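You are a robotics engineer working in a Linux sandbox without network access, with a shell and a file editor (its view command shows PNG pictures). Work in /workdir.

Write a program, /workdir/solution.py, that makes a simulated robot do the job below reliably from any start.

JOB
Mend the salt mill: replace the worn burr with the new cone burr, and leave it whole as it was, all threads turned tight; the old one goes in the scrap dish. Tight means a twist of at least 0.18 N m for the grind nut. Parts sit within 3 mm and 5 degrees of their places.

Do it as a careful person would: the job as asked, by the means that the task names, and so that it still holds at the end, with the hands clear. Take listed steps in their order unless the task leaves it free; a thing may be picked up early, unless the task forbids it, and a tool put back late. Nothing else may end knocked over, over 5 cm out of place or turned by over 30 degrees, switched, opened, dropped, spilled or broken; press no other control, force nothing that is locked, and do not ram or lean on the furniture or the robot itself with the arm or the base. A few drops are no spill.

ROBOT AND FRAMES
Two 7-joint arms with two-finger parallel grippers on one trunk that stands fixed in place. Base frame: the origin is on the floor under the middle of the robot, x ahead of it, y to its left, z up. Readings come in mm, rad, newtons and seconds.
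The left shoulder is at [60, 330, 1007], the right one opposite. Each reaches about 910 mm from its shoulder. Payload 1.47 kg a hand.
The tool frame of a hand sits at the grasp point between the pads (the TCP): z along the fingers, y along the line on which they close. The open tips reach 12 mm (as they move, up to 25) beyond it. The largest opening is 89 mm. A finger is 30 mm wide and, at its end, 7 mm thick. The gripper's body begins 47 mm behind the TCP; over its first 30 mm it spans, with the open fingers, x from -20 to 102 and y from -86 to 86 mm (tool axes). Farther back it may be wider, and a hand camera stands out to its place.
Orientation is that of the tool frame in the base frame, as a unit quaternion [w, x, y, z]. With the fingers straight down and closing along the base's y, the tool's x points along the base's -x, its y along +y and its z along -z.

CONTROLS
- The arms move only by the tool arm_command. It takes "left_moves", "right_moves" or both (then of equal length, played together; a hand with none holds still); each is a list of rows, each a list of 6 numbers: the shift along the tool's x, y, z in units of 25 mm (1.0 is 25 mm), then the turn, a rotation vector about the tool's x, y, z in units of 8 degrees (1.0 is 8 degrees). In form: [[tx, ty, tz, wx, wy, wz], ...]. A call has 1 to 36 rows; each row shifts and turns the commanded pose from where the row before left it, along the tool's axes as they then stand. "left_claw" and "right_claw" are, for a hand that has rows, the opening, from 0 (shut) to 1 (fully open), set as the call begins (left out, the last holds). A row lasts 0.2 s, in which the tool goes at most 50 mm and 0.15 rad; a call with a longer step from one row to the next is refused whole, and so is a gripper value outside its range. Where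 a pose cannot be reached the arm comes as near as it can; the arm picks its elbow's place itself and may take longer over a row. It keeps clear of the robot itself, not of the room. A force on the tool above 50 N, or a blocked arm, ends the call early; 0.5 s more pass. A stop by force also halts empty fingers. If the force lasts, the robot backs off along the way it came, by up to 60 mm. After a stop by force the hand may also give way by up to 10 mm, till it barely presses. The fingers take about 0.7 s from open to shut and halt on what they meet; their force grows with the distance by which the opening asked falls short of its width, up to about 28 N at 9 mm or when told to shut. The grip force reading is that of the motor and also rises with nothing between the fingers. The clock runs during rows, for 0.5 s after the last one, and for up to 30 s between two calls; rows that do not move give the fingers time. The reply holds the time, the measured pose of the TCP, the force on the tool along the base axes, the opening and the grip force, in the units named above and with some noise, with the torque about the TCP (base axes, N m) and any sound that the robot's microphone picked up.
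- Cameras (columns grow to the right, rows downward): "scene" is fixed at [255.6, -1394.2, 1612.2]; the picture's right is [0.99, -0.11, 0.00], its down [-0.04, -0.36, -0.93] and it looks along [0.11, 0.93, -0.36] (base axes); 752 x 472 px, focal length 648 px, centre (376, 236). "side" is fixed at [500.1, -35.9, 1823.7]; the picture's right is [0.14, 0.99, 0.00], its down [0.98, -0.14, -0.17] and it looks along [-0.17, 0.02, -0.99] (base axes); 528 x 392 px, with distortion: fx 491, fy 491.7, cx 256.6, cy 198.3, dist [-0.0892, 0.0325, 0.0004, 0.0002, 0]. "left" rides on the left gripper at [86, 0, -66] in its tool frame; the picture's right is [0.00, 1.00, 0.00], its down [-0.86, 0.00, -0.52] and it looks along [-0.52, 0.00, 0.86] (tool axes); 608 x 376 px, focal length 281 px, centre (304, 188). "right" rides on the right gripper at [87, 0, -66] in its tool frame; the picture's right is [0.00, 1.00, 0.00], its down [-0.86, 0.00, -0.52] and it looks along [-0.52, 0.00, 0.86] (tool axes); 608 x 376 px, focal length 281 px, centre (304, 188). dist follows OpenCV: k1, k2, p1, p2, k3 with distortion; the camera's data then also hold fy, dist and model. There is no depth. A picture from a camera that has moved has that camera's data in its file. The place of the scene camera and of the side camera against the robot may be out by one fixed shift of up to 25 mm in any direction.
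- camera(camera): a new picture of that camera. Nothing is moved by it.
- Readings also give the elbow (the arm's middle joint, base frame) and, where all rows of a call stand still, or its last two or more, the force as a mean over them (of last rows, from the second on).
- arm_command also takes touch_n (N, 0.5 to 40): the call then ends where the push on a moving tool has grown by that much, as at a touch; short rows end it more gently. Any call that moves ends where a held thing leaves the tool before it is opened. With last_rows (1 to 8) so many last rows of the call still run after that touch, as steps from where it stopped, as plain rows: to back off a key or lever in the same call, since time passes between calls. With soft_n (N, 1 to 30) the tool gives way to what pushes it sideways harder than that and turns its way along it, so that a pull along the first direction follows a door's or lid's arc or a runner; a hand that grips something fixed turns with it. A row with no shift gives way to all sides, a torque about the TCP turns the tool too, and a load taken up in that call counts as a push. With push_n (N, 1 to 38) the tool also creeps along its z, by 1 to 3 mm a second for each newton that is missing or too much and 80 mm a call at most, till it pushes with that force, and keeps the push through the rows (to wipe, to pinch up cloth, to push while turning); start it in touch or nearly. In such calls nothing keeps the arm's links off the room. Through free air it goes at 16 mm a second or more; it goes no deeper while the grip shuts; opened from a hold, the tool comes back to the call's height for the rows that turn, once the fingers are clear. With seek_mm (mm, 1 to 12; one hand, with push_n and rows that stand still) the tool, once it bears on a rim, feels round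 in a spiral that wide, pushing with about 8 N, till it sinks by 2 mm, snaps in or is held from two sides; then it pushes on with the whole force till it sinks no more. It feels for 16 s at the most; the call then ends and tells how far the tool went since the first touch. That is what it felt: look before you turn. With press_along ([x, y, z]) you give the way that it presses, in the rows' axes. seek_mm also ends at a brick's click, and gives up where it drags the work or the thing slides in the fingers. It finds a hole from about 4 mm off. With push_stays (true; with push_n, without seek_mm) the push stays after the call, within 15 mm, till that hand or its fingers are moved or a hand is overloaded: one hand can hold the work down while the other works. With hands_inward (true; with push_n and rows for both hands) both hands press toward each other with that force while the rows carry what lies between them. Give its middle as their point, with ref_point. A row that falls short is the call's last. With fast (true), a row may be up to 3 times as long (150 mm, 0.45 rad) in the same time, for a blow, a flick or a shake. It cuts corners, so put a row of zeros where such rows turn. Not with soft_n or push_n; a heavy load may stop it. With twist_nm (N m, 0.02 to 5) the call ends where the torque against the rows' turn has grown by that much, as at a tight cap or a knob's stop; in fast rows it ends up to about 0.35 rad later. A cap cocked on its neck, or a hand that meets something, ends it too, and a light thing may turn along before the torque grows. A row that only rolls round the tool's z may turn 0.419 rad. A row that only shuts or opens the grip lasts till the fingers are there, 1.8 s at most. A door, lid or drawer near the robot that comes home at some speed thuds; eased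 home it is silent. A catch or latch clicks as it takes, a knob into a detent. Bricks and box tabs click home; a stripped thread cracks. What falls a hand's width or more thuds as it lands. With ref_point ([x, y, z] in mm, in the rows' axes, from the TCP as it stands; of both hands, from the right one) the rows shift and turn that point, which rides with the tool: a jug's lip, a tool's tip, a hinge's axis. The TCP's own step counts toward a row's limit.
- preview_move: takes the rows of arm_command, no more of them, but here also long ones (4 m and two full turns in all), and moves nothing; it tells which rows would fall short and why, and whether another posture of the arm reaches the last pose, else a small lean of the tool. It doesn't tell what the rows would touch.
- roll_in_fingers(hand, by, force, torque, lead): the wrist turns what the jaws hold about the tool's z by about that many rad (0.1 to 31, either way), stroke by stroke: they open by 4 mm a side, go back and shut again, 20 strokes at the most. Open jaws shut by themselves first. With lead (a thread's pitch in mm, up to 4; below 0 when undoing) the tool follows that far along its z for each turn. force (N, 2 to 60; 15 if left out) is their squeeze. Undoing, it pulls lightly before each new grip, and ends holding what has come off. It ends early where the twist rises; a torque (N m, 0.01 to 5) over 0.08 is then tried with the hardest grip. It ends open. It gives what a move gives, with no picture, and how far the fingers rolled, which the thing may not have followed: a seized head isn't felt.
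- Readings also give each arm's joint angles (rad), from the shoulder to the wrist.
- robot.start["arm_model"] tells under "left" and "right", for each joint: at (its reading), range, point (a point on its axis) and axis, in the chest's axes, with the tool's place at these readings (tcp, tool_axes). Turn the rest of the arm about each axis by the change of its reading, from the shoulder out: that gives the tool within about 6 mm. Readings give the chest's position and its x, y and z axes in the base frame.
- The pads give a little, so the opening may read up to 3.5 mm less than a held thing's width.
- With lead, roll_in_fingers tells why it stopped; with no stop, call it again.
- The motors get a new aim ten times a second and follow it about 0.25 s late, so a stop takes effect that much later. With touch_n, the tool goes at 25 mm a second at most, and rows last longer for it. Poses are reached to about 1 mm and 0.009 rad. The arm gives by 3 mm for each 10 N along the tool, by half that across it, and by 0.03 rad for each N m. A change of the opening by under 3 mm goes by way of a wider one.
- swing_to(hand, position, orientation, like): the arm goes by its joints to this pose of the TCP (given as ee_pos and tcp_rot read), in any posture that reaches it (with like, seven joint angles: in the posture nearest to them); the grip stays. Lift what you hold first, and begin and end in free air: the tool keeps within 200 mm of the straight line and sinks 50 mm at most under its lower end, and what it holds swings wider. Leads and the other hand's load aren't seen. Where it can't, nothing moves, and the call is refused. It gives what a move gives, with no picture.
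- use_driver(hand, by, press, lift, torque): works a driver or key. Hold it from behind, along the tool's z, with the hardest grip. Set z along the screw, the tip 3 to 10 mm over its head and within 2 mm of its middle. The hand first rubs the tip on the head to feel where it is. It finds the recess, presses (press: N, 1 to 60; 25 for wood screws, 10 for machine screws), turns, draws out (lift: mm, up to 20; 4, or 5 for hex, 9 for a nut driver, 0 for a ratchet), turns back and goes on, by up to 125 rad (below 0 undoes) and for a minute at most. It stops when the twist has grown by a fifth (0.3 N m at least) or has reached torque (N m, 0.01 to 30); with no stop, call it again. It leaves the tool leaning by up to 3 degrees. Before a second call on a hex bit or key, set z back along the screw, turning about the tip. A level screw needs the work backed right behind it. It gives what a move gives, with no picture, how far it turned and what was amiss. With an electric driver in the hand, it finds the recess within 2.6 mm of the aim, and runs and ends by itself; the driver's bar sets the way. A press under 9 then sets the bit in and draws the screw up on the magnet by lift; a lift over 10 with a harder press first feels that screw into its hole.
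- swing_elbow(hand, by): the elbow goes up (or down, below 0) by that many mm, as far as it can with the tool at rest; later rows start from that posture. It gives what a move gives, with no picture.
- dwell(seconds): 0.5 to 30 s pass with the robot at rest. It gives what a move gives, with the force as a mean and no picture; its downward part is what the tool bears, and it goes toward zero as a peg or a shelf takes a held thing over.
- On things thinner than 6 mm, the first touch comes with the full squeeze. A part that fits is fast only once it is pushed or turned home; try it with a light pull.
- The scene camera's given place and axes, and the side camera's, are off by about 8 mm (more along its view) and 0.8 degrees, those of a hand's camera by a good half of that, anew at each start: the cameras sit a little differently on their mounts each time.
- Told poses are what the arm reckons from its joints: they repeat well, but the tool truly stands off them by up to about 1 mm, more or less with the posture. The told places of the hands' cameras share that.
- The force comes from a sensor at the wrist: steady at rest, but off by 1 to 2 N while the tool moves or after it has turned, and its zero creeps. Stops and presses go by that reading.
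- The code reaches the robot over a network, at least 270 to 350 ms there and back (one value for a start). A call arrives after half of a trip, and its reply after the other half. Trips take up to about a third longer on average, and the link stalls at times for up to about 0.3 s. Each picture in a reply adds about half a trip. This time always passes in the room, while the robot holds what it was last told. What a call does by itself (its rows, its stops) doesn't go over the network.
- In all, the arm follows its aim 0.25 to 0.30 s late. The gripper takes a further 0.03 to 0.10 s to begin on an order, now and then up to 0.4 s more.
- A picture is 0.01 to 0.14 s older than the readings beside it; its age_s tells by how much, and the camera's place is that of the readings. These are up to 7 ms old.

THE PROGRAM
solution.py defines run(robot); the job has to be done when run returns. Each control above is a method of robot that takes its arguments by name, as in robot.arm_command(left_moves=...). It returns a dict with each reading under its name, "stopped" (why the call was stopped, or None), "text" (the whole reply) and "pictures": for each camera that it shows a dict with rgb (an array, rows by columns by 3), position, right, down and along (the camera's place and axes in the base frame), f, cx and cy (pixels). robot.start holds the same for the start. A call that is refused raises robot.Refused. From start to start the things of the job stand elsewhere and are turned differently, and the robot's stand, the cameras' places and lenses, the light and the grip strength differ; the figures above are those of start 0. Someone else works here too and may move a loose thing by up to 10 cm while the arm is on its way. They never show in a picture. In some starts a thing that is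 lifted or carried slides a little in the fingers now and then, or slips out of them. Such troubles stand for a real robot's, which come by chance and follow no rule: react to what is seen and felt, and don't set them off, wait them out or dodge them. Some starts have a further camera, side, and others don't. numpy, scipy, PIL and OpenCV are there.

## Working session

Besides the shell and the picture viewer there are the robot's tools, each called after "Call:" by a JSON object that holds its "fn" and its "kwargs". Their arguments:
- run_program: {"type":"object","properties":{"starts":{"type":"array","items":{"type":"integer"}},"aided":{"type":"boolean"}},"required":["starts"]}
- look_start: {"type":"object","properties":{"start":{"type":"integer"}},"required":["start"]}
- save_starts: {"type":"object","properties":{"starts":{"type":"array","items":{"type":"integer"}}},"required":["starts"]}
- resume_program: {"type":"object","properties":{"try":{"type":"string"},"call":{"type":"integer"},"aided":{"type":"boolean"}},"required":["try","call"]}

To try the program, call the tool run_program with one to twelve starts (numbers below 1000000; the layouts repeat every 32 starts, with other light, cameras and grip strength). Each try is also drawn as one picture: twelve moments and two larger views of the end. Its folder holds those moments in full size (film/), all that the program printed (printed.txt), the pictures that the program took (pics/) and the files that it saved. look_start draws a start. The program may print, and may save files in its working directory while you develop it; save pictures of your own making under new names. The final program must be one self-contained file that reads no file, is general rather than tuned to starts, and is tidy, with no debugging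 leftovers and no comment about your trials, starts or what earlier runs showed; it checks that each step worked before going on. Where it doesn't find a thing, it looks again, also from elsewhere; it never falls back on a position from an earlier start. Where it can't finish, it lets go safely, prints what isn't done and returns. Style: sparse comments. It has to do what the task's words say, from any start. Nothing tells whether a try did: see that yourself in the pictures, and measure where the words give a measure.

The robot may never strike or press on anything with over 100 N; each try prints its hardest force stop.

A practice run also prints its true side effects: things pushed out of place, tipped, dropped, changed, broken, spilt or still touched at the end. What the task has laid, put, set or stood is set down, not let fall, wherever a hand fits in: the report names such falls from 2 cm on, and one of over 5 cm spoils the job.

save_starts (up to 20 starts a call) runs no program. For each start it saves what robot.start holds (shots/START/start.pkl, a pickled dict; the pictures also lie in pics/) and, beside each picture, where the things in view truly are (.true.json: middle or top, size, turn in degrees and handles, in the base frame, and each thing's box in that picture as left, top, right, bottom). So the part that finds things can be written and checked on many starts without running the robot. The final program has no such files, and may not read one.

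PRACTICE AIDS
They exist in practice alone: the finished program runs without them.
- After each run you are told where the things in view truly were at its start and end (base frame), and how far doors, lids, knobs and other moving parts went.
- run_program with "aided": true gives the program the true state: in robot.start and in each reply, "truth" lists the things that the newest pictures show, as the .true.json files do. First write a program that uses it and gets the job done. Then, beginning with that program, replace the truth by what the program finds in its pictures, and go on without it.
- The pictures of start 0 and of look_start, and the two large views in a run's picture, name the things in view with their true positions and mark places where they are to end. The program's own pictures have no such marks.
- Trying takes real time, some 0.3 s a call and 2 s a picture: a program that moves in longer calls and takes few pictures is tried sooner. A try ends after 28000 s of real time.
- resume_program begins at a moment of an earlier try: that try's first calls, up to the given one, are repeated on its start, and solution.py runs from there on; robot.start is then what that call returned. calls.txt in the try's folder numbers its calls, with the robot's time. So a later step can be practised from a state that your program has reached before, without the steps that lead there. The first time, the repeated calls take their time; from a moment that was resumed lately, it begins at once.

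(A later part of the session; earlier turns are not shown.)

View /workdir/v/m1.png

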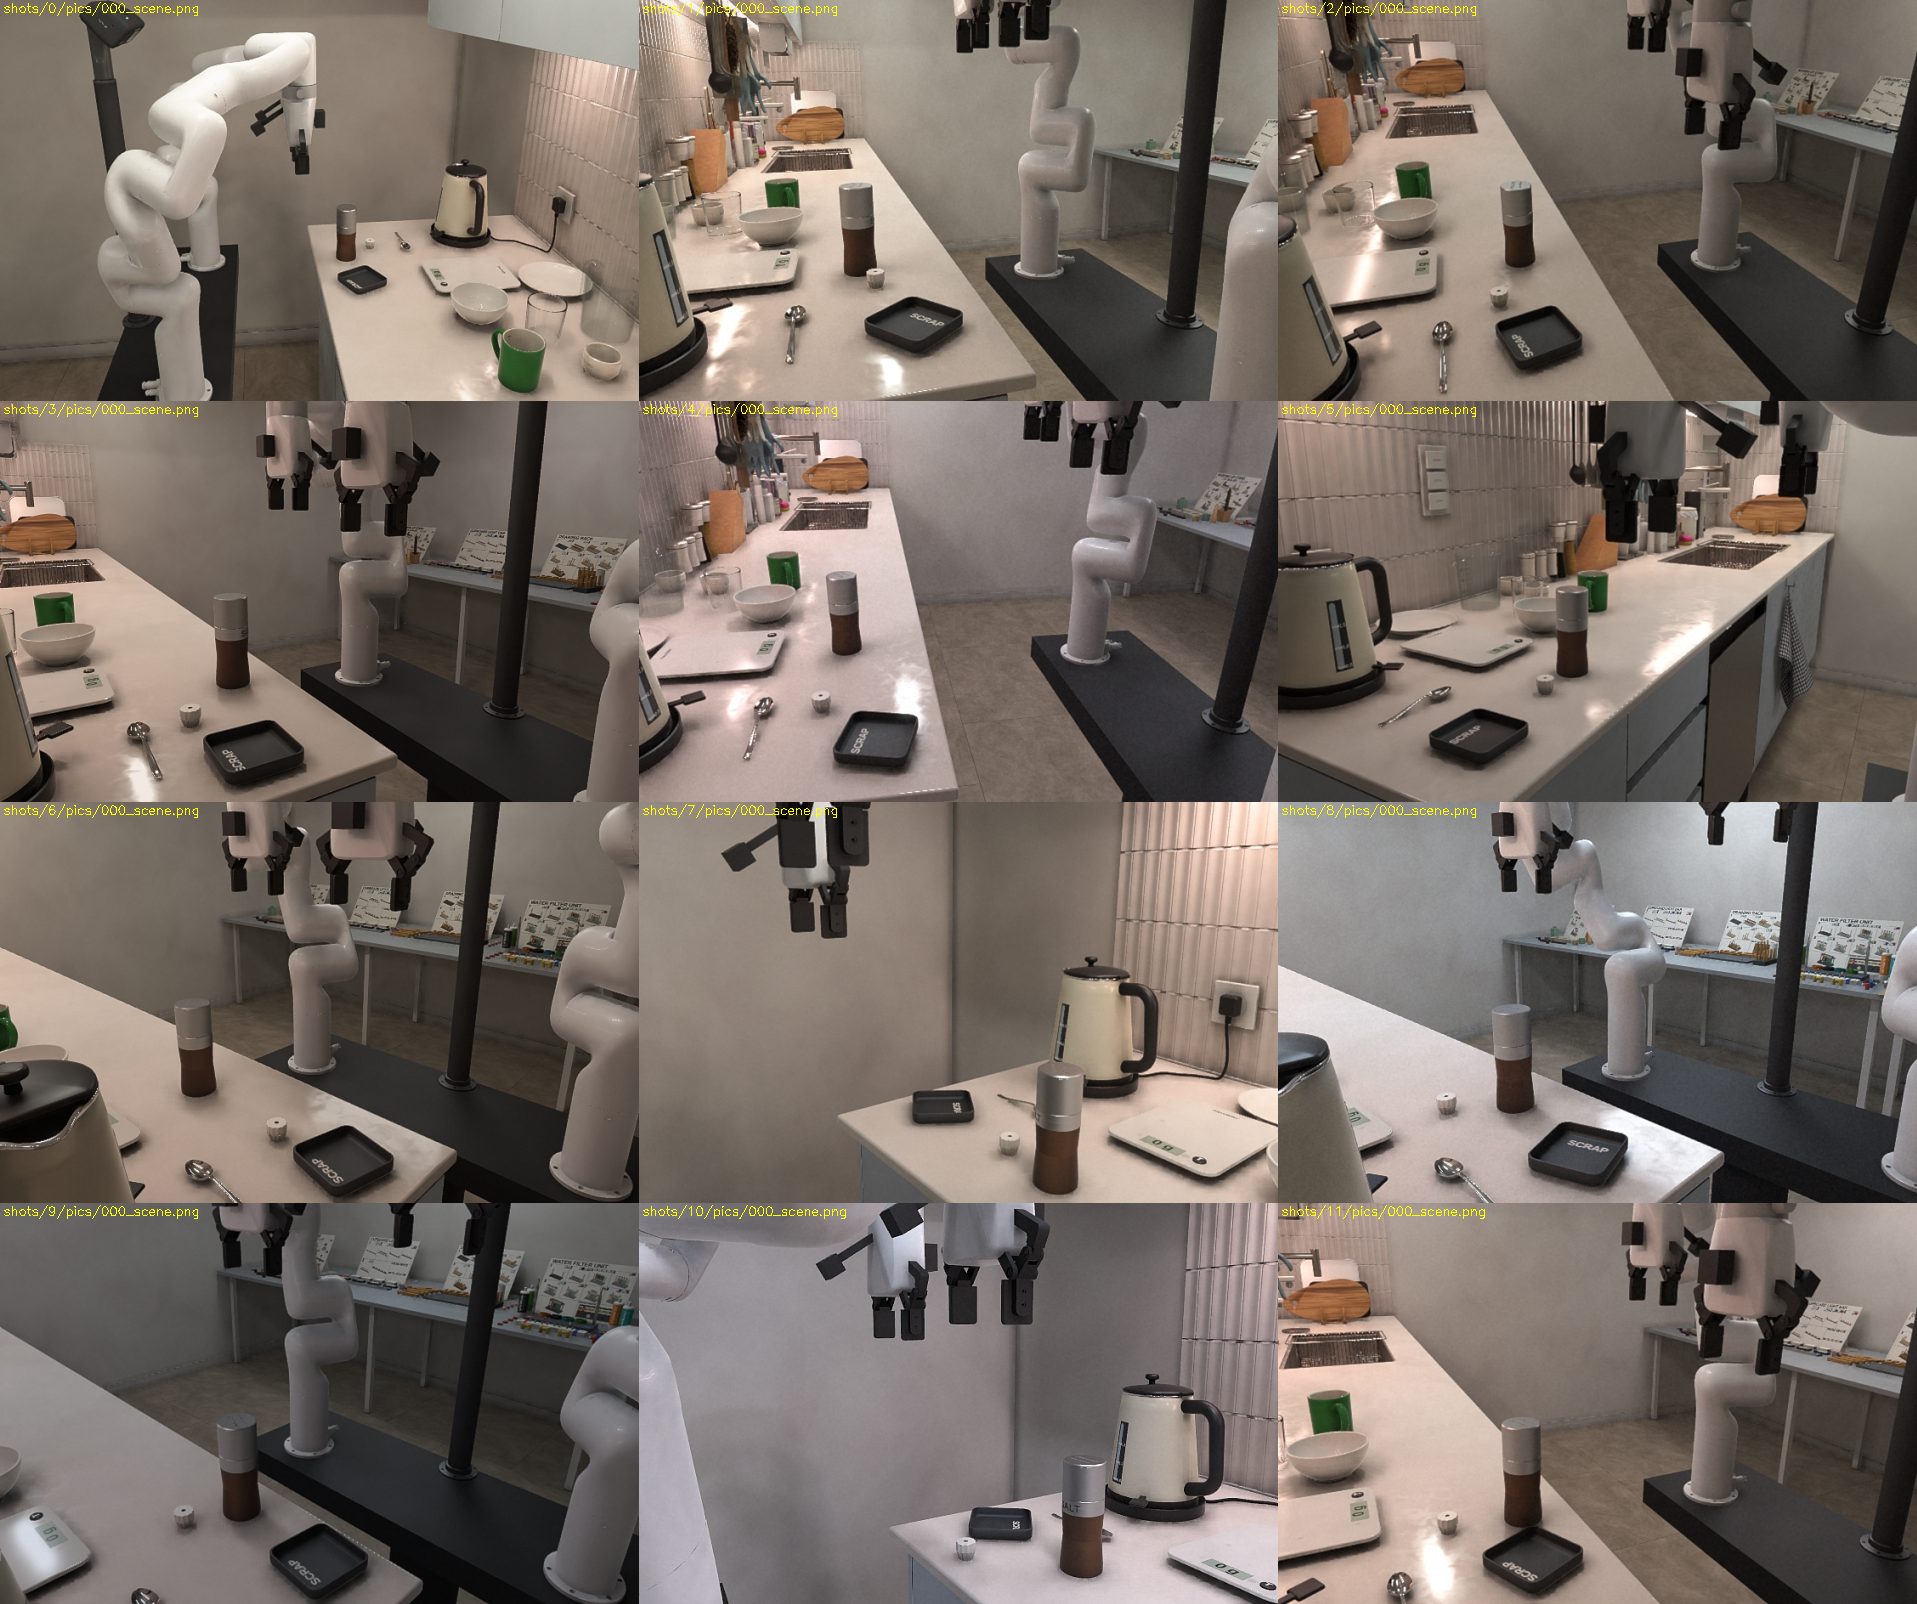

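View /workdir/v/m2.png

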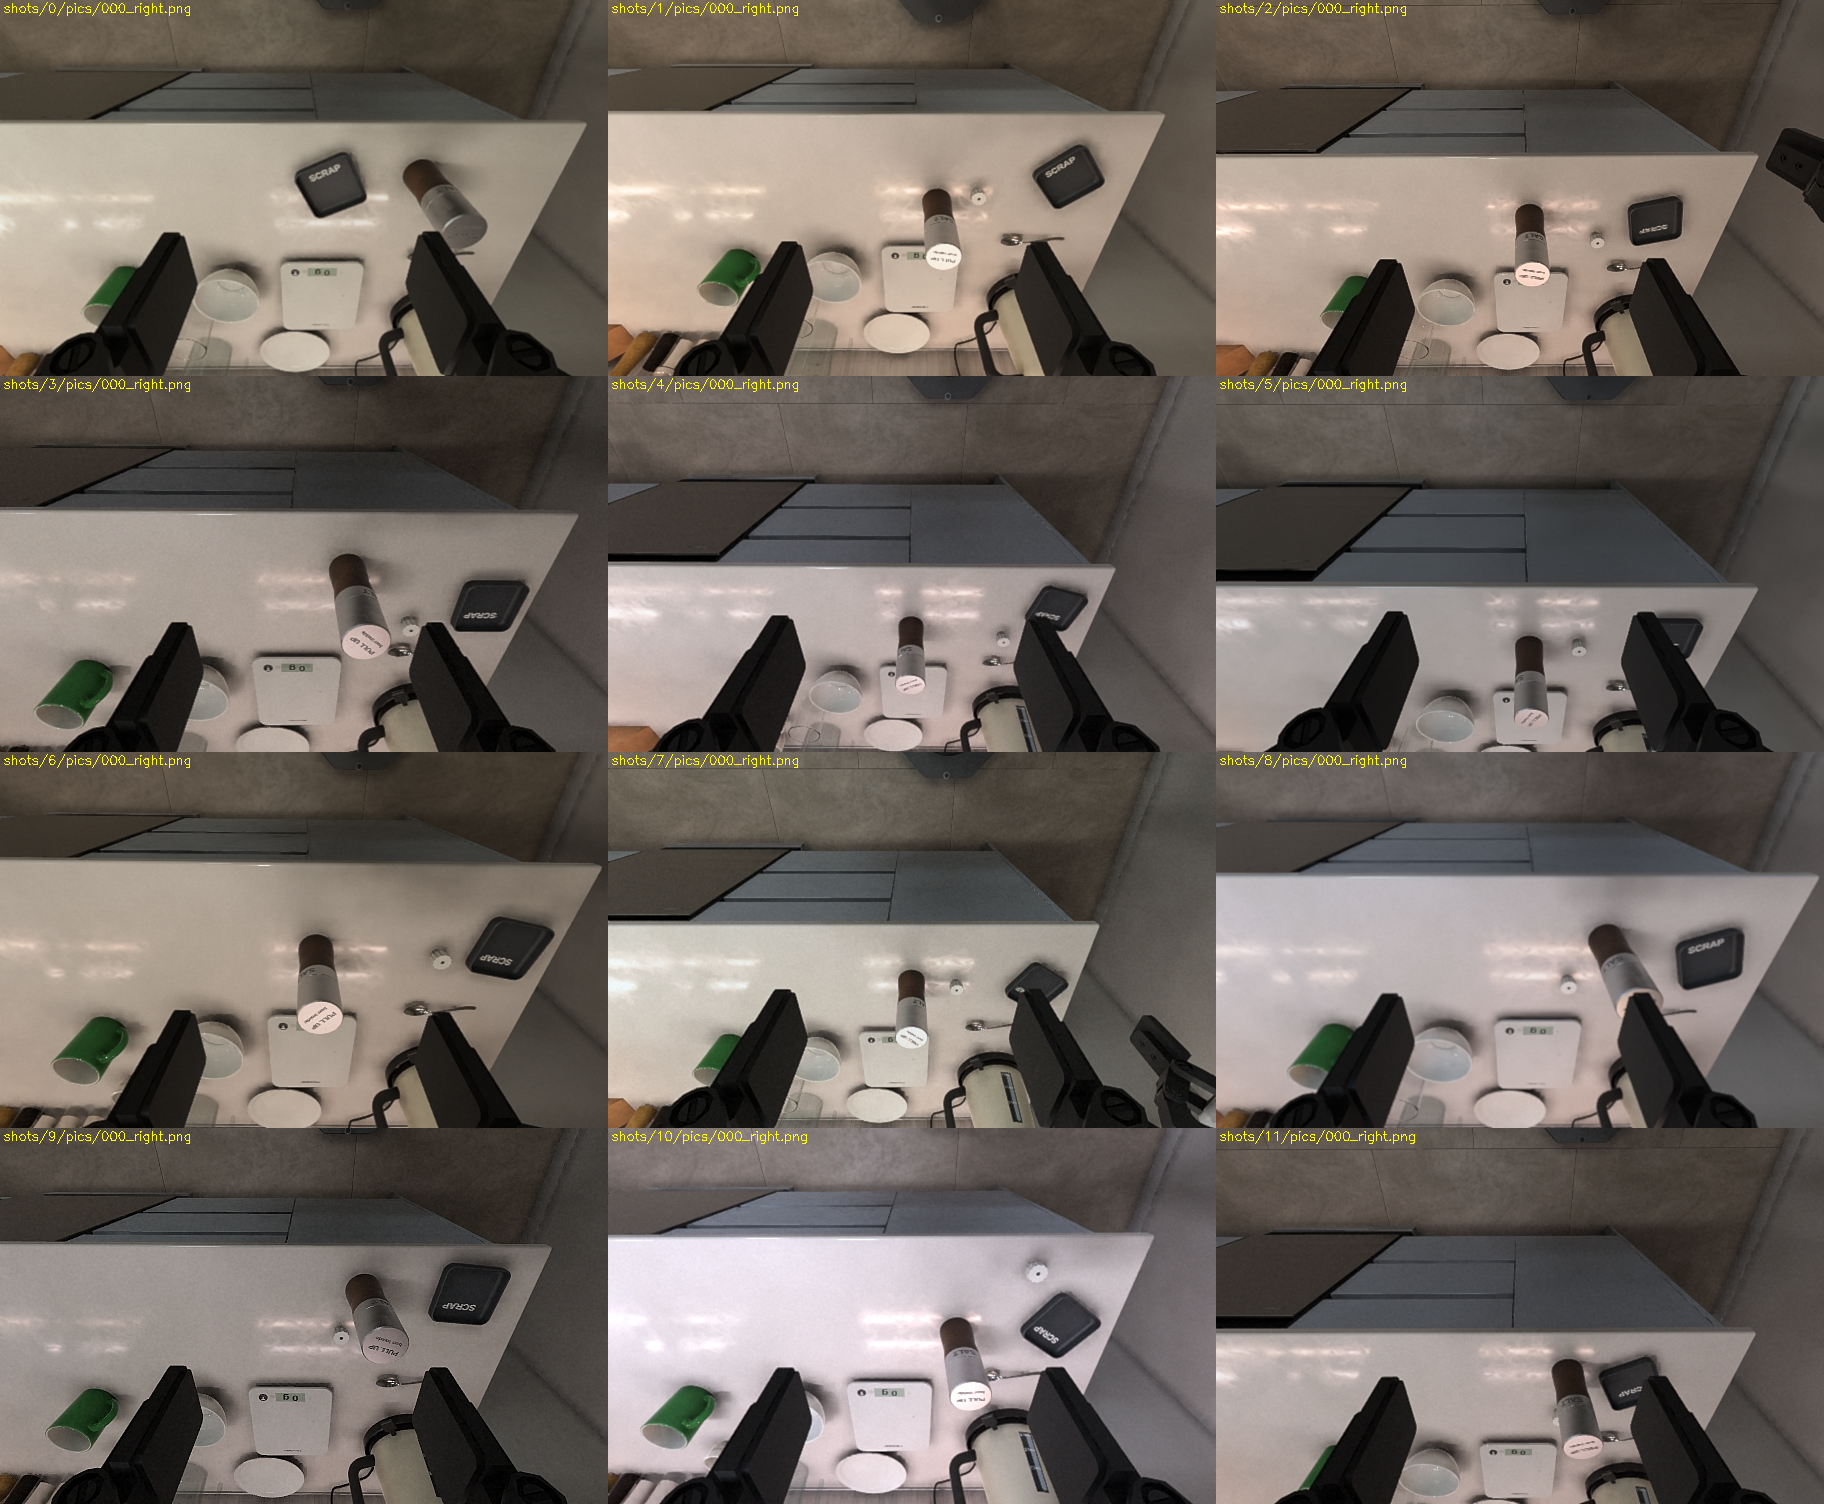

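View /workdir/v/b.png

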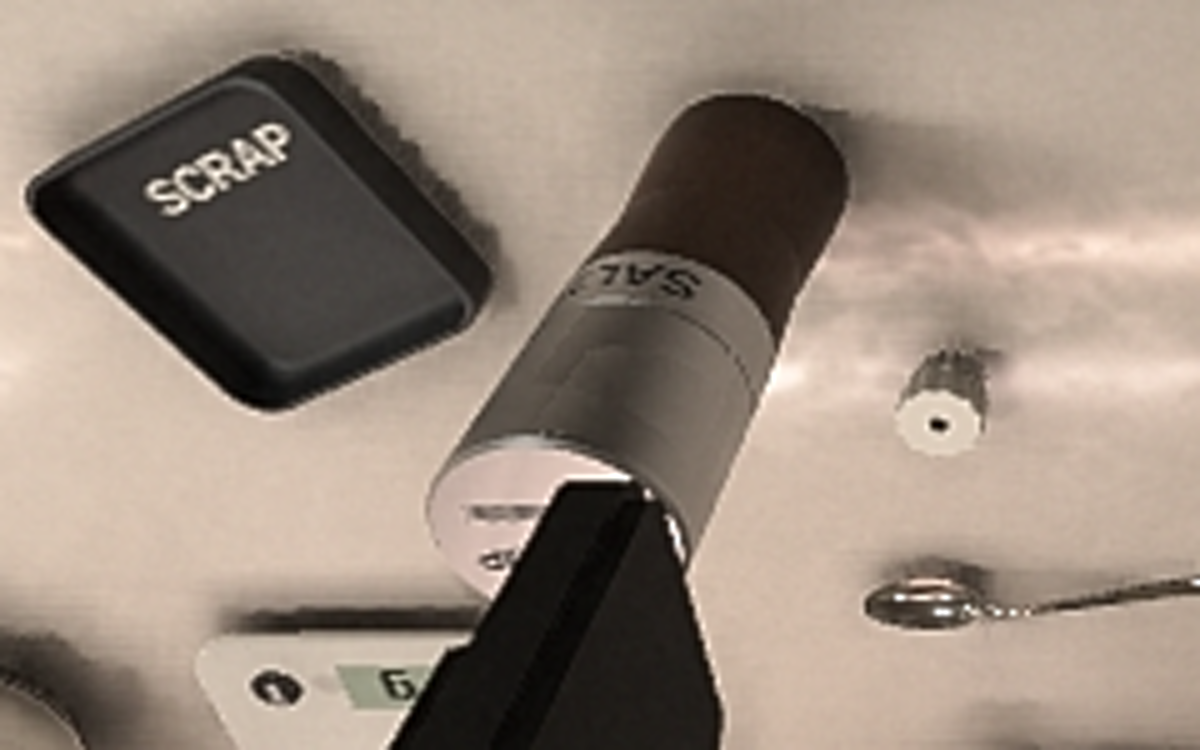

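```bash
cd /workdir && cat > truth.py <<'E'
import json,glob,pickle
def truth(i):
    d={}
    for f in glob.glob(f'/workdir/shots/{i}/pics/*.true.json'):
        for o in json.load(open(f))['things']: d[o['name']]=o
    return d
def start(i): return pickle.load(open(f'/workdir/shots/{i}/start.pkl','rb'))
E
python3 -c "
from truth import *
import numpy as np
for i in range(32):
    d=truth(i); s=start(i)
    g=lambda n:(d[n]['centre'][:2] if n in d else (d['scrap']['top'][:2] if n=='scrap dish' else None))
    m=np.array(g('salt mill'))
    print(i,'mill',g('salt mill'),d['salt mill']['foot_top_z'],d['salt mill']['size'],'burr',g('cone burr'),int(np.linalg.norm(m-g('cone burr'))),'dish',g('scrap dish'),int(np.linalg.norm(m-g('scrap dish'))),'spoon',g('teaspoon'),list(s['pictures']), [round(s['pictures'][c]['f']) for c in s['pictures']], s['chest position'])
"; python3 -c "
from truth import *
for i in (0,1,2,7):
    s=start(i)
    for c,p in s['pictures'].items(): print(i,c,p['rgb'].shape,{k:v for k,v in p.items() if k!='rgb'})
" | cut -c1-330
```

```text
0 mill [488.0, 19.0] [890.0, 1034.0] [58.0, 58.0, 144.0] burr [568.0, 72.0] 95 dish [506.0, -131.0] 151 spoon [670.0, 100.0] ['scene', 'right', 'left', 'side'] [648, 281, 281, 491] [-0.1, 0.1, 1007.1]
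1 mill [522.0, -60.0] [890.0, 1034.0] [58.0, 58.0, 144.0] burr [502.0, 16.0] 78 dish [465.0, 178.0] 244 spoon None ['scene', 'right', 'left', 'side'] [565, 281, 281, 491] [-0.1, 0.1, 1007.0]
2 mill [579.0, -196.0] [890.0, 1034.0] [58.0, 58.0, 144.0] burr [632.0, -56.0] 149 dish [589.0, 56.0] 252 spoon None ['scene', 'right', 'left', 'side'] [546, 281, 281, 436] [0.0, -0.0, 1007.0]
3 mill [493.0, -111.0] [890.0, 1034.0] [58.0, 58.0, 144.0] burr [600.0, 5.0] 157 dish [560.0, 130.0] 250 spoon [670.0, 50.0] ['scene', 'right', 'left', 'side'] [551, 281, 281, 491] [-0.1, -0.0, 1006.9]
4 mill [655.0, -146.0] [890.0, 1034.0] [58.0, 58.0, 144.0] burr [682.0, 64.0] 211 dish [597.0, 163.0] 314 spoon None ['scene', 'right', 'left', 'side'] [555, 281, 281, 398] [0.1, -0.1, 1007.0]
5 mill [645.0, -245.0] [890.0, 1034.0] [58.0, 58.0, 144.0] burr [635.0, -148.0] 97 dish [616.0, 30.0] 276 spoon None ['scene', 'right', 'left', 'side'] [632, 281, 281, 491] [-0.1, -0.0, 1006.9]
6 mill [491.0, -187.0] [890.0, 1034.0] [58.0, 58.0, 144.0] burr [499.0, 15.0] 202 dish [483.0, 121.0] 308 spoon [620.0, 50.0] ['scene', 'right', 'left', 'side'] [558, 281, 281, 491] [0.2, -0.1, 1006.9]
7 mill [583.0, -148.0] [890.0, 1034.0] [58.0, 58.0, 144.0] burr [590.0, -53.0] 95 dish [596.0, 119.0] 267 spoon None ['scene', 'right', 'left', 'side'] [648, 281, 281, 491] [0.2, -0.1, 1006.9]
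8 mill [555.0, -135.0] [890.0, 1034.0] [58.0, 58.0, 144.0] burr [639.0, -191.0] 100 dish [591.0, 43.0] 181 spoon None ['scene', 'right', 'left', 'side'] [579, 281, 281, 491] [0.1, -0.1, 1007.0]
9 mill [472.0, -67.0] [890.0, 1034.0] [58.0, 58.0, 144.0] burr [552.0, -99.0] 86 dish [475.0, 100.0] 167 spoon None ['scene', 'right', 'left', 'side'] [588, 281, 281, 491] [0.1, -0.0, 1007.1]
10 mill [567.0, -67.0] [890.0, 1034.0] [58.0, 58.0, 144.0] burr [448.0, 44.0] 162 dish [553.0, 110.0] 177 spoon [670.0, 50.0] ['scene', 'right', 'left', 'side'] [648, 281, 281, 491] [0.1, 0.2, 1007.1]
11 mill [582.0, -149.0] [890.0, 1034.0] [58.0, 58.0, 144.0] burr [692.0, -158.0] 110 dish [608.0, -30.0] 121 spoon None ['scene', 'right', 'left', 'side'] [596, 281, 281, 491] [0.1, 0.1, 1007.0]
12 mill [542.0, -132.0] [890.0, 1034.0] [58.0, 58.0, 144.0] burr [536.0, -210.0] 78 dish [594.0, -7.0] 135 spoon None ['scene', 'right', 'left', 'side'] [632, 281, 281, 491] [0.1, 0.0, 1007.1]
13 mill [599.0, -155.0] [890.0, 1034.0] [58.0, 58.0, 144.0] burr [564.0, -52.0] 108 dish [631.0, 46.0] 203 spoon None ['scene', 'right', 'left', 'side'] [574, 281, 281, 491] [-0.2, -0.1, 1007.0]
14 mill [607.0, -246.0] [890.0, 1034.0] [58.0, 58.0, 144.0] burr [720.0, -55.0] 221 dish [608.0, -33.0] 213 spoon None ['scene', 'right', 'left', 'side'] [567, 281, 281, 455] [-0.0, -0.2, 1007.1]
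15 mill [517.0, -112.0] [890.0, 1034.0] [58.0, 58.0, 144.0] burr [571.0, -31.0] 97 dish [512.0, 167.0] 279 spoon None ['scene', 'right', 'left', 'side'] [562, 281, 281, 491] [0.2, 0.0, 1006.8]
16 mill [631.0, -219.0] [890.0, 1034.0] [58.0, 58.0, 144.0] burr [556.0, -161.0] 94 dish [600.0, 11.0] 232 spoon None ['scene', 'right', 'left', 'side'] [600, 281, 281, 456] [-0.2, -0.1, 1006.9]
17 mill [609.0, -82.0] [890.0, 1034.0] [58.0, 58.0, 144.0] burr [681.0, -208.0] 145 dish [558.0, 93.0] 182 spoon None ['scene', 'right', 'left', 'side'] [608, 281, 281, 491] [-0.1, -0.1, 1007.1]
18 mill [499.0, -78.0] [890.0, 1034.0] [58.0, 58.0, 144.0] burr [616.0, -58.0] 118 dish [503.0, 96.0] 174 spoon [670.0, 50.0] ['scene', 'right', 'left', 'side'] [648, 281, 281, 491] [-0.2, 0.0, 1007.0]
19 mill [576.0, -21.0] [890.0, 1034.0] [58.0, 58.0, 144.0] burr [693.0, 72.0] 149 dish [581.0, 148.0] 169 spoon None ['scene', 'right', 'left', 'side'] [648, 281, 281, 464] [0.1, -0.1, 1007.0]
20 mill [457.0, -51.0] [890.0, 1034.0] [58.0, 58.0, 144.0] burr [476.0, 47.0] 99 dish [463.0, 140.0] 191 spoon None ['scene', 'right', 'left', 'side'] [549, 281, 281, 491] [0.1, 0.1, 1007.0]
21 mill [494.0, -196.0] [890.0, 1034.0] [58.0, 58.0, 144.0] burr [601.0, -184.0] 107 dish [556.0, -36.0] 171 spoon [670.0, -50.0] ['scene', 'right', 'left', 'side'] [570, 281, 281, 491] [-0.0, -0.2, 1007.0]
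22 mill [559.0, -58.0] [890.0, 1034.0] [58.0, 58.0, 144.0] burr [714.0, -146.0] 178 dish [677.0, -8.0] 128 spoon None ['scene', 'right', 'left', 'side'] [648, 281, 281, 491] [0.0, 0.1, 1006.8]
23 mill [522.0, -34.0] [890.0, 1034.0] [58.0, 58.0, 144.0] burr [630.0, -144.0] 154 dish [549.0, 98.0] 134 spoon None ['scene', 'right', 'left', 'side'] [572, 281, 281, 458] [0.1, 0.1, 1007.0]
24 mill [614.0, -238.0] [890.0, 1034.0] [58.0, 58.0, 144.0] burr [516.0, -172.0] 118 dish [506.0, -12.0] 250 spoon [670.0, -50.0] ['scene', 'right', 'left', 'side'] [613, 281, 281, 457] [0.1, -0.1, 1007.2]
25 mill [521.0, -122.0] [890.0, 1034.0] [58.0, 58.0, 144.0] burr [514.0, 19.0] 141 dish [532.0, 121.0] 243 spoon [670.0, 100.0] ['scene', 'right', 'left', 'side'] [532, 281, 281, 491] [-0.1, -0.1, 1007.0]
26 mill [543.0, -205.0] [890.0, 1034.0] [58.0, 58.0, 144.0] burr [421.0, -144.0] 136 dish [471.0, 29.0] 244 spoon [620.0, -50.0] ['scene', 'right', 'left', 'side'] [648, 281, 281, 473] [0.0, -0.0, 1007.1]
27 mill [594.0, -202.0] [890.0, 1034.0] [58.0, 58.0, 144.0] burr [437.0, -59.0] 212 dish [504.0, 46.0] 263 spoon [670.0, 50.0] ['scene', 'right', 'left', 'side'] [589, 281, 281, 491] [-0.0, -0.1, 1006.9]
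28 mill [564.0, -56.0] [890.0, 1034.0] [58.0, 58.0, 144.0] burr [645.0, 7.0] 102 dish [541.0, 98.0] 155 spoon [670.0, 150.0] ['scene', 'right', 'left', 'side'] [545, 281, 281, 491] [0.1, 0.2, 1006.9]
29 mill [648.0, -151.0] [890.0, 1034.0] [58.0, 58.0, 144.0] burr [688.0, -237.0] 94 dish [648.0, 14.0] 165 spoon None ['scene', 'right', 'left', 'side'] [576, 281, 281, 491] [0.2, 0.0, 1007.1]
30 mill [572.0, -107.0] [890.0, 1034.0] [58.0, 58.0, 144.0] burr [629.0, -4.0] 117 dish [638.0, 117.0] 233 spoon None ['scene', 'right', 'left', 'side'] [570, 281, 281, 468] [-0.1, -0.1, 1006.9]
31 mill [520.0, -169.0] [890.0, 1034.0] [58.0, 58.0, 144.0] burr [662.0, -201.0] 145 dish [600.0, 15.0] 200 spoon None ['scene', 'right', 'left', 'side'] [586, 281, 281, 491] [-0.1, -0.1, 1007.0]
0 scene (472, 752, 3) {'position': array([  255.6, -1394.2,  1612.2]), 'right': array([ 0.9935, -0.1137,  0.    ]), 'down': array([-0.0411, -0.3591, -0.9324]), 'along': array([ 0.106 ,  0.9263, -0.3615]), 'f': 648.4, 'cx': 376.0, 'cy': 236.0, 'age_s': 0.038}
0 right (376, 608, 3) {'position': array([ 260.4, -181.6, 1306.2]), 'right': array([0.001 , 1.    , 0.0044]), 'down': array([ 0.855 , -0.0031,  0.5186]), 'along': array([ 0.5187,  0.0032, -0.855 ]), 'f': 280.8, 'cx': 304.0, 'cy': 188.0, 'age_s': 0.023}
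0 left (376, 608, 3) {'position': array([ 269.6,  163.5, 1258.9]), 'right': array([-8.e-04,  1.e+00,  4.e-04]), 'down': array([8.558e-01, 4.000e-04, 5.172e-01]), 'along': array([ 5.172e-01,  7.000e-04, -8.558e-01]), 'f': 280.8, 'cx': 304.0, 'cy': 188.0, 'age_s': 0.04}
0 side (392, 528, 3) {'position': array([ 500.1,  -35.9, 1823.7]), 'right': array([0.1379, 0.9904, 0.    ]), 'down': array([ 0.9762, -0.1359, -0.1689]), 'along': array([-0.1672,  0.0233, -0.9856]), 'f': 491.0, 'cx': 256.6, 'cy': 198.3, 'fy': 491.7, 'dist': array([-0.0892,  0.0325,  0.0004,  0.0002,  0.    ]), 'model': 'radial', 
1 scene (472, 752, 3) {'position': array([ 538.1,  736.2, 1210.6]), 'right': array([-0.9674,  0.2532,  0.    ]), 'down': array([ 0.0537,  0.2052, -0.9773]), 'along': array([-0.2475, -0.9454, -0.2121]), 'f': 565.0, 'cx': 376.0, 'cy': 236.0, 'age_s': 0.101}
1 right (376, 608, 3) {'position': array([ 215.5, -106.6, 1346.2]), 'right': array([-4.0e-04,  1.0e+00, -2.1e-03]), 'down': array([0.855 , 0.0014, 0.5186]), 'along': array([ 0.5186, -0.0016, -0.855 ]), 'f': 280.8, 'cx': 304.0, 'cy': 188.0, 'age_s': 0.109}
1 left (376, 608, 3) {'position': array([ 210.8,  119.3, 1337.5]), 'right': array([-5.0e-04,  1.0e+00, -1.4e-03]), 'down': array([0.8546, 0.0012, 0.5192]), 'along': array([ 0.5192, -0.0009, -0.8546]), 'f': 280.8, 'cx': 304.0, 'cy': 188.0, 'age_s': 0.1}
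1 side (392, 528, 3) {'position': array([ 257.8,  -54.5, 1770.8]), 'right': array([ 0.6323, -0.7747,  0.    ]), 'down': array([-0.7488, -0.6111, -0.2564]), 'along': array([ 0.1987,  0.1621, -0.9666]), 'f': 491.0, 'cx': 256.6, 'cy': 198.3, 'fy': 491.7, 'dist': array([-0.0892,  0.0325,  0.0004,  0.0002,  0.    ]), 'model': 'radial
2 scene (472, 752, 3) {'position': array([ 657.5,  586.6, 1317.5]), 'right': array([-0.9536,  0.3009,  0.    ]), 'down': array([ 0.1066,  0.3379, -0.9351]), 'along': array([-0.2814, -0.8918, -0.3543]), 'f': 546.0, 'cx': 376.0, 'cy': 236.0, 'age_s': 0.053}
2 right (376, 608, 3) {'position': array([ 241.4, -214. , 1349.9]), 'right': array([-0.0018,  1.    ,  0.0011]), 'down': array([0.8559, 0.001 , 0.5172]), 'along': array([ 0.5172,  0.0018, -0.8559]), 'f': 280.8, 'cx': 304.0, 'cy': 188.0, 'age_s': 0.026}
2 left (376, 608, 3) {'position': array([ 233.5,   22.3, 1235.5]), 'right': array([-0.0016,  1.    , -0.0043]), 'down': array([0.858 , 0.0036, 0.5137]), 'along': array([ 0.5137, -0.0029, -0.858 ]), 'f': 280.8, 'cx': 304.0, 'cy': 188.0, 'age_s': 0.046}
2 side (392, 528, 3) {'position': array([ 584.8,  117.9, 1772.7]), 'right': array([-0.8337,  0.5522,  0.    ]), 'down': array([ 0.5146,  0.7771, -0.3624]), 'along': array([-0.2001, -0.3021, -0.932 ]), 'f': 435.9, 'cx': 256.6, 'cy': 198.3, 'fy': 436.6, 'dist': array([-0.0892,  0.0325,  0.0004,  0.0002,  0.    ]), 'model': 'radial
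7 scene (472, 752, 3) {'position': array([  79.6, -582.3, 1271.2]), 'right': array([ 0.8022, -0.5971,  0.    ]), 'down': array([-0.1253, -0.1683, -0.9777]), 'along': array([ 0.5838,  0.7843, -0.2098]), 'f': 648.4, 'cx': 376.0, 'cy': 236.0, 'age_s': 0.084}
7 right (376, 608, 3) {'position': array([ 196.7, -149.8, 1356.5]), 'right': array([ 1.e-03,  1.e+00, -5.e-04]), 'down': array([ 8.552e-01, -6.000e-04,  5.184e-01]), 'along': array([ 0.5184, -0.0009, -0.8552]), 'f': 280.8, 'cx': 304.0, 'cy': 188.0, 'age_s': 0.014}
7 left (376, 608, 3) {'position': array([ 294.1,   92.7, 1277.5]), 'right': array([ 1.2e-03,  1.0e+00, -3.0e-04]), 'down': array([ 0.8563, -0.0009,  0.5166]), 'along': array([ 0.5166, -0.001 , -0.8563]), 'f': 280.8, 'cx': 304.0, 'cy': 188.0, 'age_s': 0.015}
7 side (392, 528, 3) {'position': array([ 412.1, -144.5, 1804.6]), 'right': array([ 0.6622, -0.7493,  0.    ]), 'down': array([-0.7322, -0.6471, -0.2127]), 'along': array([ 0.1594,  0.1408, -0.9771]), 'f': 491.0, 'cx': 256.6, 'cy': 198.3, 'fy': 491.7, 'dist': array([-0.0892,  0.0325,  0.0004,  0.0002,  0.    ]), 'model': 'radial
```

```bash
cd /workdir && cat > lib0.py <<'E'
import numpy as np, cv2, pickle
from scipy.spatial.transform import Rotation as Rot
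def rot(q): return Rot.from_quat([q[1],q[2],q[3],q[0]]).as_matrix()
def quat(R):
    q=Rot.from_matrix(R).as_quat(); return [float(q[3]),float(q[0]),float(q[1]),float(q[2])]
def down(yaw=0.0,pitch=0.0):
    return Rot.from_euler('z',yaw,degrees=True).as_matrix()@Rot.from_euler('y',-pitch,degrees=True).as_matrix()@np.diag([-1.,1,-1])
def level(yaw,pitch=0.0):
    a=np.radians(yaw); b=np.radians(pitch)
    z=np.array([np.cos(a)*np.cos(b),np.sin(a)*np.cos(b),-np.sin(b)]); y=np.array([np.sin(a),-np.cos(a),0])
    return np.column_stack([np.cross(y,z),y,z])
class Bot:
    def __init__(s,robot): s.r=robot; s.last=dict(robot.start); s.truth={}; s.up(robot.start); s.n=0
    def up(s,r):
        s.last.update(r)
        t=r.get('truth')
        if t:
            if isinstance(t,dict): t=t.get('things',[])
            for o in t: s.truth[o['name']]=o
        return r
    def pose(s,h): return np.array(s.last[h+'_ee_pos'],float),rot(s.last[h+'_tcp_rot'])
    def say(s,h,tag):
        l=s.last; p,R=s.pose(h)
        print(f"[{l['time']:.1f}] {tag} {h} p={p.round(1).tolist()} z={R[:,2].round(3).tolist()} yaw={np.degrees(np.arctan2(-R[1,0],-R[0,0])):.1f} F={l[h+'_contact_force']} T={l[h+'_ft_torque']} w={l[h+'_grip_width']} g={l[h+'_gripper_force']} stop={l.get('stopped')}",flush=True)
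    def rows(s,h,p,R,step=40,turn=0.14):
        p0,R0=s.pose(h); p=p0 if p is None else np.array(p,float); R=R0 if R is None else R
        w=Rot.from_matrix(R0.T@R).as_rotvec()
        n=int(max(1,np.ceil(np.linalg.norm(p-p0)/step),np.ceil(np.linalg.norm(w)/turn)))
        out=[];Rk=R0
        for k in range(n):
            out.append(list(Rk.T@(p-p0)/n/25)+list(np.degrees(w/n)/8)); Rk=Rk@Rot.from_rotvec(w/n).as_matrix()
        return [[float(v) for v in r] for r in out]
    def move(s,h,p=None,R=None,claw=None,step=40,still=0,tag='move',**kw):
        rows=s.rows(h,p,R,step)+[[0.]*6]*still
        while rows:
            a={h+'_moves':rows[:36]}; rows=rows[36:]
            if claw is not None: a[h+'_claw']=float(np.clip(claw/89,0,1))
            r=s.up(s.r.arm_command(**a,**kw))
            if r['stopped']: break
        s.say(h,tag); return r
    def grip(s,h,w,n=1):
        r=s.up(s.r.arm_command(**{h+'_moves':[[0.]*6]*n,h+'_claw':float(np.clip(w/89,0,1))})); s.say(h,'grip'); return r
    def cam(s,c):
        r=s.up(s.r.camera(camera=c)); return r['pictures'][c]
    def pt(s,*names):
        for n,o in s.truth.items():
            if not names or any(k in n for k in names): print('   ',{k:v for k,v in o.items() if k!='box'})
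E
cat > e1.py <<'E'
def run(robot):
    b=Bot(robot); b.pt()
    m=np.array(b.truth['salt mill']['centre'])
    r=b.move('right',[m[0],m[1],1110],down(0),tag='above'); print(r['text']); print(list(r['pictures']))
    b.cam('right')
    b.move('right',[m[0],m[1],1030],down(0),step=20,tag='at cap')
    b.grip('right',0)
    for k in range(5):
        p,R=b.pose('right')
        r=b.move('right',p+[0,0,2],None,still=3,tag='pull')
    print(r['text'])
    b.cam('scene'); b.pt('mill','nut','burr')
    p,R=b.pose('right')
    b.move('right',p+[0,0,10],None,still=3,tag='pull')
    b.cam('scene'); b.pt('mill','nut','burr')
E
cat lib0.py e1.py > solution.py
```

```text
(no output)
```

Call:
{"fn": "run_program", "kwargs": {"starts": [3], "aided": true}}

```text
start 3: the program ran to its end; ended at 19 s after 12 calls; force stops 0; side effects: sm cap is still touched; picture: runs/003_start3/film.png
truly, at the start (base frame, mm): salt mill middle [493.0, -111.0, 962.0], turned -133.0 degrees; cone burr middle [600.0, 5.0, 903.0], turned 177.0 degrees; mill cap middle [493.0, -111.0, 1020.0], turned -133.0 degrees; scrap top [560.0, 130.0, 894.0], turned -90.0 degrees; scrap dish middle [560.0, 130.0, 900.0], turned -90.0 degrees; teaspoon middle [670.0, 50.0, 897.0], turned -90.0 degrees
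truly, at the end (base frame, mm): salt mill middle [493.0, -111.0, 981.0], turned -133.0 degrees; cone burr middle [600.0, 5.0, 903.0], turned 177.0 degrees; mill cap middle [493.0, -111.0, 1039.0], turned -133.0 degrees; scrap top [560.0, 130.0, 894.0], turned -90.0 degrees; teaspoon middle [670.0, 50.0, 897.0], turned -90.0 degrees; kitchen scale tare button middle [704.0, -245.0, 909.0], slid to -0.0 (shut 0.0, open 2.0); scrap dish middle [560.0, 130.0, 900.0], turned -90.0 degrees; kettle switch middle [763.0, 12.0, 928.0], turned to 0.0 degrees (shut 0.0, open 14.0); kitchen scale middle [790.0, -190.0, 899.0], turned -90.0 degrees; cereal bowl middle [740.0, -380.0, 921.0], turned -90.0 degrees; kettle middle [860.0, 36.0, 1004.0], turned -90.0 degrees; kettle base middle [860.0, 68.0, 901.0], turned -90.0 degrees
truly, parts that move: kitchen scale tare button slides from 0 (shut) to 2 (open) mm: -0 at the start, -0 to -0 on the way, -0 at the end; kettle switch turns from 0 (shut) to 14 (open) degrees: 0 at the start, 0 to 0 on the way, 0 at the end; cutlery drawer slides from 0 (shut) to 420 (open) mm: 0 at the start, 0 to 0 on the way, 0 at the end
 -1.0] yaw=0.1 F=[-0.7, 0.3, -2.3] T=[0.0, 0.1, -0.01] w=56.0 g=27.3 stop=None
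[11.0] pull right p=[493.8, -111.8, 1031.6] z=[0.0, 0.0, -1.0] yaw=0.1 F=[-0.1, 0.1, -4.2] T=[-0.02, -0.02, 0.01] w=56.0 g=27.4 stop=None
[12.7] pull right p=[493.9, -111.9, 1033.2] z=[0.0, -0.002, -1.0] yaw=0.1 F=[-0.2, 0.2, -4.3] T=[-0.03, -0.03, 0.01] w=56.0 g=27.9 stop=None
[14.4] pull right p=[493.8, -111.7, 1035.4] z=[0.0, 0.0, -1.0] yaw=0.1 F=[0.0, 0.1, -4.4] T=[-0.02, -0.02, 0.01] w=56.0 g=27.8 stop=None
[16.0] pull right p=[493.9, -111.7, 1037.5] z=[0.0, -0.002, -1.0] yaw=0.1 F=[0.0, 0.0, -4.3] T=[0.0, -0.01, 0.01] w=56.0 g=27.8 stop=None
time: 16.0
left_ee_pos: [374.9, 113.7, 1170.1]
left_tcp_rot: [0.0, 0.0, 1.0, 0.0]
left_contact_force: [0.1, -0.2, 0.0]
left_mean force: [0.07, -0.21, -0.01]
left_ft_torque: [0.02, 0.01, 0.0]
left_grip_width: 88.9
left_gripper_force: 0.1
left_joint angles: [0.792, -0.271, -0.152, 1.73, -0.04, 1.677, -2.499]
left_elbow: [46.0, 356.1, 1302.9]
right_ee_pos: [493.9, -111.7, 1037.5]
right_tcp_rot: [0.0, -0.001, 1.0, -0.001]
right_contact_force: [0.0, 0.0, -4.3]
right_mean force: [0.04, -0.05, -4.35]
right_ft_torque: [0.0, -0.01, 0.01]
right_grip_width: 56.0
right_gripper_force: 27.8
right_joint angles: [1.091, 0.026, -0.634, 1.812, 0.016, 1.309, -2.69]
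right_elbow: [111.0, -299.9, 1298.9]
right joints allow a turn about the tool's z of: [5.76, -0.349]
chest position: [0.0, -0.0, 1006.9]
chest axes: [[1.0, 0.0, -0.0001], [0.0, 1.0, 0.0], [0.0001, 0.0, 1.0]]
    {'name': 'salt mill', 'centre': [494.0, -112.0, 970.0], 'size': [58.0, 58.0, 144.0], 'yaw': -133.0, 'tilt': 0, 'foot_top_z': [898.0, 1042.0]}
    {'name': 'cone burr', 'centre': [600.0, 5.0, 903.0], 'size': [29.0, 29.0, 26.0], 'yaw': 177.0, 'tilt': 0, 'foot_top_z': [890.0, 916.0]}
    {'name': 'mill cap', 'centre': [494.0, -112.0, 1028.0], 'size': [56.0, 56.0, 50.0], 'yaw': -133.0, 'tilt': 0, 'foot_top_z': [1003.0, 1053.0]}
[18.4] pull right p=[492.9, -111.3, 1048.8] z=[0.0, -0.002, -1.0] yaw=0.1 F=[-0.1, 0.1, -4.2] T=[-0.02, -0.01, 0.0] w=56.0 g=27.5 stop=None
    {'name': 'salt mill', 'centre': [493.0, -111.0, 981.0], 'size': [58.0, 58.0, 144.0], 'yaw': -133.0, 'tilt': 0, 'foot_top_z': [909.0, 1053.0]}
    {'name': 'cone burr', 'centre': [600.0, 5.0, 903.0], 'size': [29.0, 29.0, 26.0], 'yaw': 177.0, 'tilt': 0, 'foot_top_z': [890.0, 916.0]}
    {'name': 'mill cap', 'centre': [493.0, -111.0, 1039.0], 'size': [56.0, 56.0, 50.0], 'yaw': -133.0, 'tilt': 0, 'foot_top_z': [1014.0, 1064.0]}
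```

```bash
cd /workdir; ls runs/003_start3 runs/003_start3/pics runs/003_start3/film; cat runs/003_start3/calls.txt; head -c 2500 runs/003_start3/printed.txt | cut -c1-250
```

```text
runs/003_start3:
calls.txt
film
film.png
pics
printed.txt
solution.py

runs/003_start3/film:
00_0s.png
01_0s.png
02_8s.png
03_8s.png
04_13s.png
05_13s.png
06_16s.png
07_16s.png
08_19s.png
09_19s.png
10_19s.png
11_19s.png

runs/003_start3/pics:
000_left.json
000_left.png
000_right.json
000_right.png
000_scene.json
000_scene.png
000_side.json
000_side.png
002_right.json
002_right.png
012_scene.json
012_scene.png
014_scene.json
014_scene.png
1 2.5 s arm_command
2 2.9 s camera
3 4.9 s arm_command
4 7.6 s arm_command
5 9.3 s arm_command
6 11.0 s arm_command
7 12.7 s arm_command
8 14.4 s arm_command
9 16.0 s arm_command
10 16.5 s camera
11 18.4 s arm_command
12 18.7 s camera
    {'name': 'salt mill', 'centre': [493.0, -111.0, 962.0], 'size': [58.0, 58.0, 144.0], 'yaw': -133.0, 'tilt': 0, 'foot_top_z': [890.0, 1034.0]}
    {'name': 'cone burr', 'centre': [600.0, 5.0, 903.0], 'size': [29.0, 29.0, 26.0], 'yaw': 177.0, 'tilt': 0, 'foot_top_z': [890.0, 916.0]}
    {'name': 'mill cap', 'centre': [493.0, -111.0, 1020.0], 'size': [56.0, 56.0, 50.0], 'yaw': -133.0, 'tilt': 0, 'foot_top_z': [995.0, 1045.0]}
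    {'name': 'scrap', 'top': [560.0, 130.0, 894.0], 'size': [94.0, 94.0], 'yaw': -90.0}
    {'name': 'scrap dish', 'centre': [560.0, 130.0, 900.0], 'size': [100.0, 100.0, 20.0], 'yaw': -90.0, 'tilt': 0, 'foot_top_z': [890.0, 910.0]}
    {'name': 'teaspoon', 'centre': [670.0, 50.0, 897.0], 'size': [140.0, 29.0, 14.0], 'yaw': -90.0, 'tilt': 0, 'foot_top_z': [890.0, 904.0], 'handles': [[670.0, 69.0, 897.0]]}
[2.5] above right p=[492.4, -110.4, 1110.8] z=[-0.002, -0.002, -1.0] yaw=0.1 F=[-0.2, -0.2, -0.3] T=[0.02, -0.04, 0.02] w=88.9 g=0.0 stop=None
time: 2.5
left_ee_pos: [374.7, 113.7, 1170.1]
left_tcp_rot: [0.0, 0.0, 1.0, 0.0]
left_contact_force: [0.1, -0.2, 0.0]
left_ft_torque: [0.04, 0.02, -0.01]
left_grip_width: 88.9
left_gripper_force: 0.1
left_joint angles: [0.792, -0.271, -0.152, 1.73, -0.04, 1.677, -2.499]
left_elbow: [46.0, 356.1, 1302.9]
right_ee_pos: [492.4, -110.4, 1110.8]
right_tcp_rot: [-0.001, -0.001, 1.0, -0.001]
right_contact_force: [-0.2, -0.2, -0.3]
right_ft_torque: [0.02, -0.04, 0.02]
right_grip_width: 88.9
right_gripper_force: 0.0
right_joint angles: [1.112, 0.045, -0.661, 1.587, 0.028, 1.52, -2.695]
right_elbow: [112.9, -295.0, 1297.9]
right joints allow a turn about the tool's z of: [5.76, -0.349]
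chest position: [-0.1, -0.0, 1006.9]
chest axes: [[1.0, 0.0, 0.0], [0.0, 1.0, 0.0], [0.0, 0.0, 1.0]]
[]
[4.9] at cap right p=[492.8, -111.2, 1029.5] z=[-0.002, -0.002, -1.0] yaw=0.1 F=[-0.2, -0.1, 0.4] T=[0.0, -0.03, 0.01] w=88.9 g=0.1 stop=None
[7.6] grip right p=[493.2, -111.0, 1029.7] z=[-0.004, -0.002, -1.0] yaw=0.1 F=[-1.8, 0.7, 2.4] T=[-0.02, 0.09, -0.01] w=56.0 g=28.2 stop=None
[9.3] pull right p=[493.7, -111.7, 1030.0] z=[-0.004, -0.0, -1.0] yaw=0.1 F=[-0.7, 0.3, -2.3] T=[0.0, 0.1, -0.01] w=56.0 g=27.3 stop=None
[11.0] pull right p=[493.8, -111.8, 1031.6] z=[0.0, 0.0, -1.0] yaw=0.1 F=[-0.1, 0.1, -4.2] T=[-0.02, -0.02, 0.01] w=56.0 g=27.4 stop=None
[12.7] pull right p=[493.9, -111.9, 1033.2] z=[0.0, -0.002, -1.0] yaw=0.1 F=[-0.2, 0.2, -4.3] T=[-0.03, -0.03, 0.01] w=56.0 g=27.9 stop=None
[14.4] pull right p=[493.8,
```

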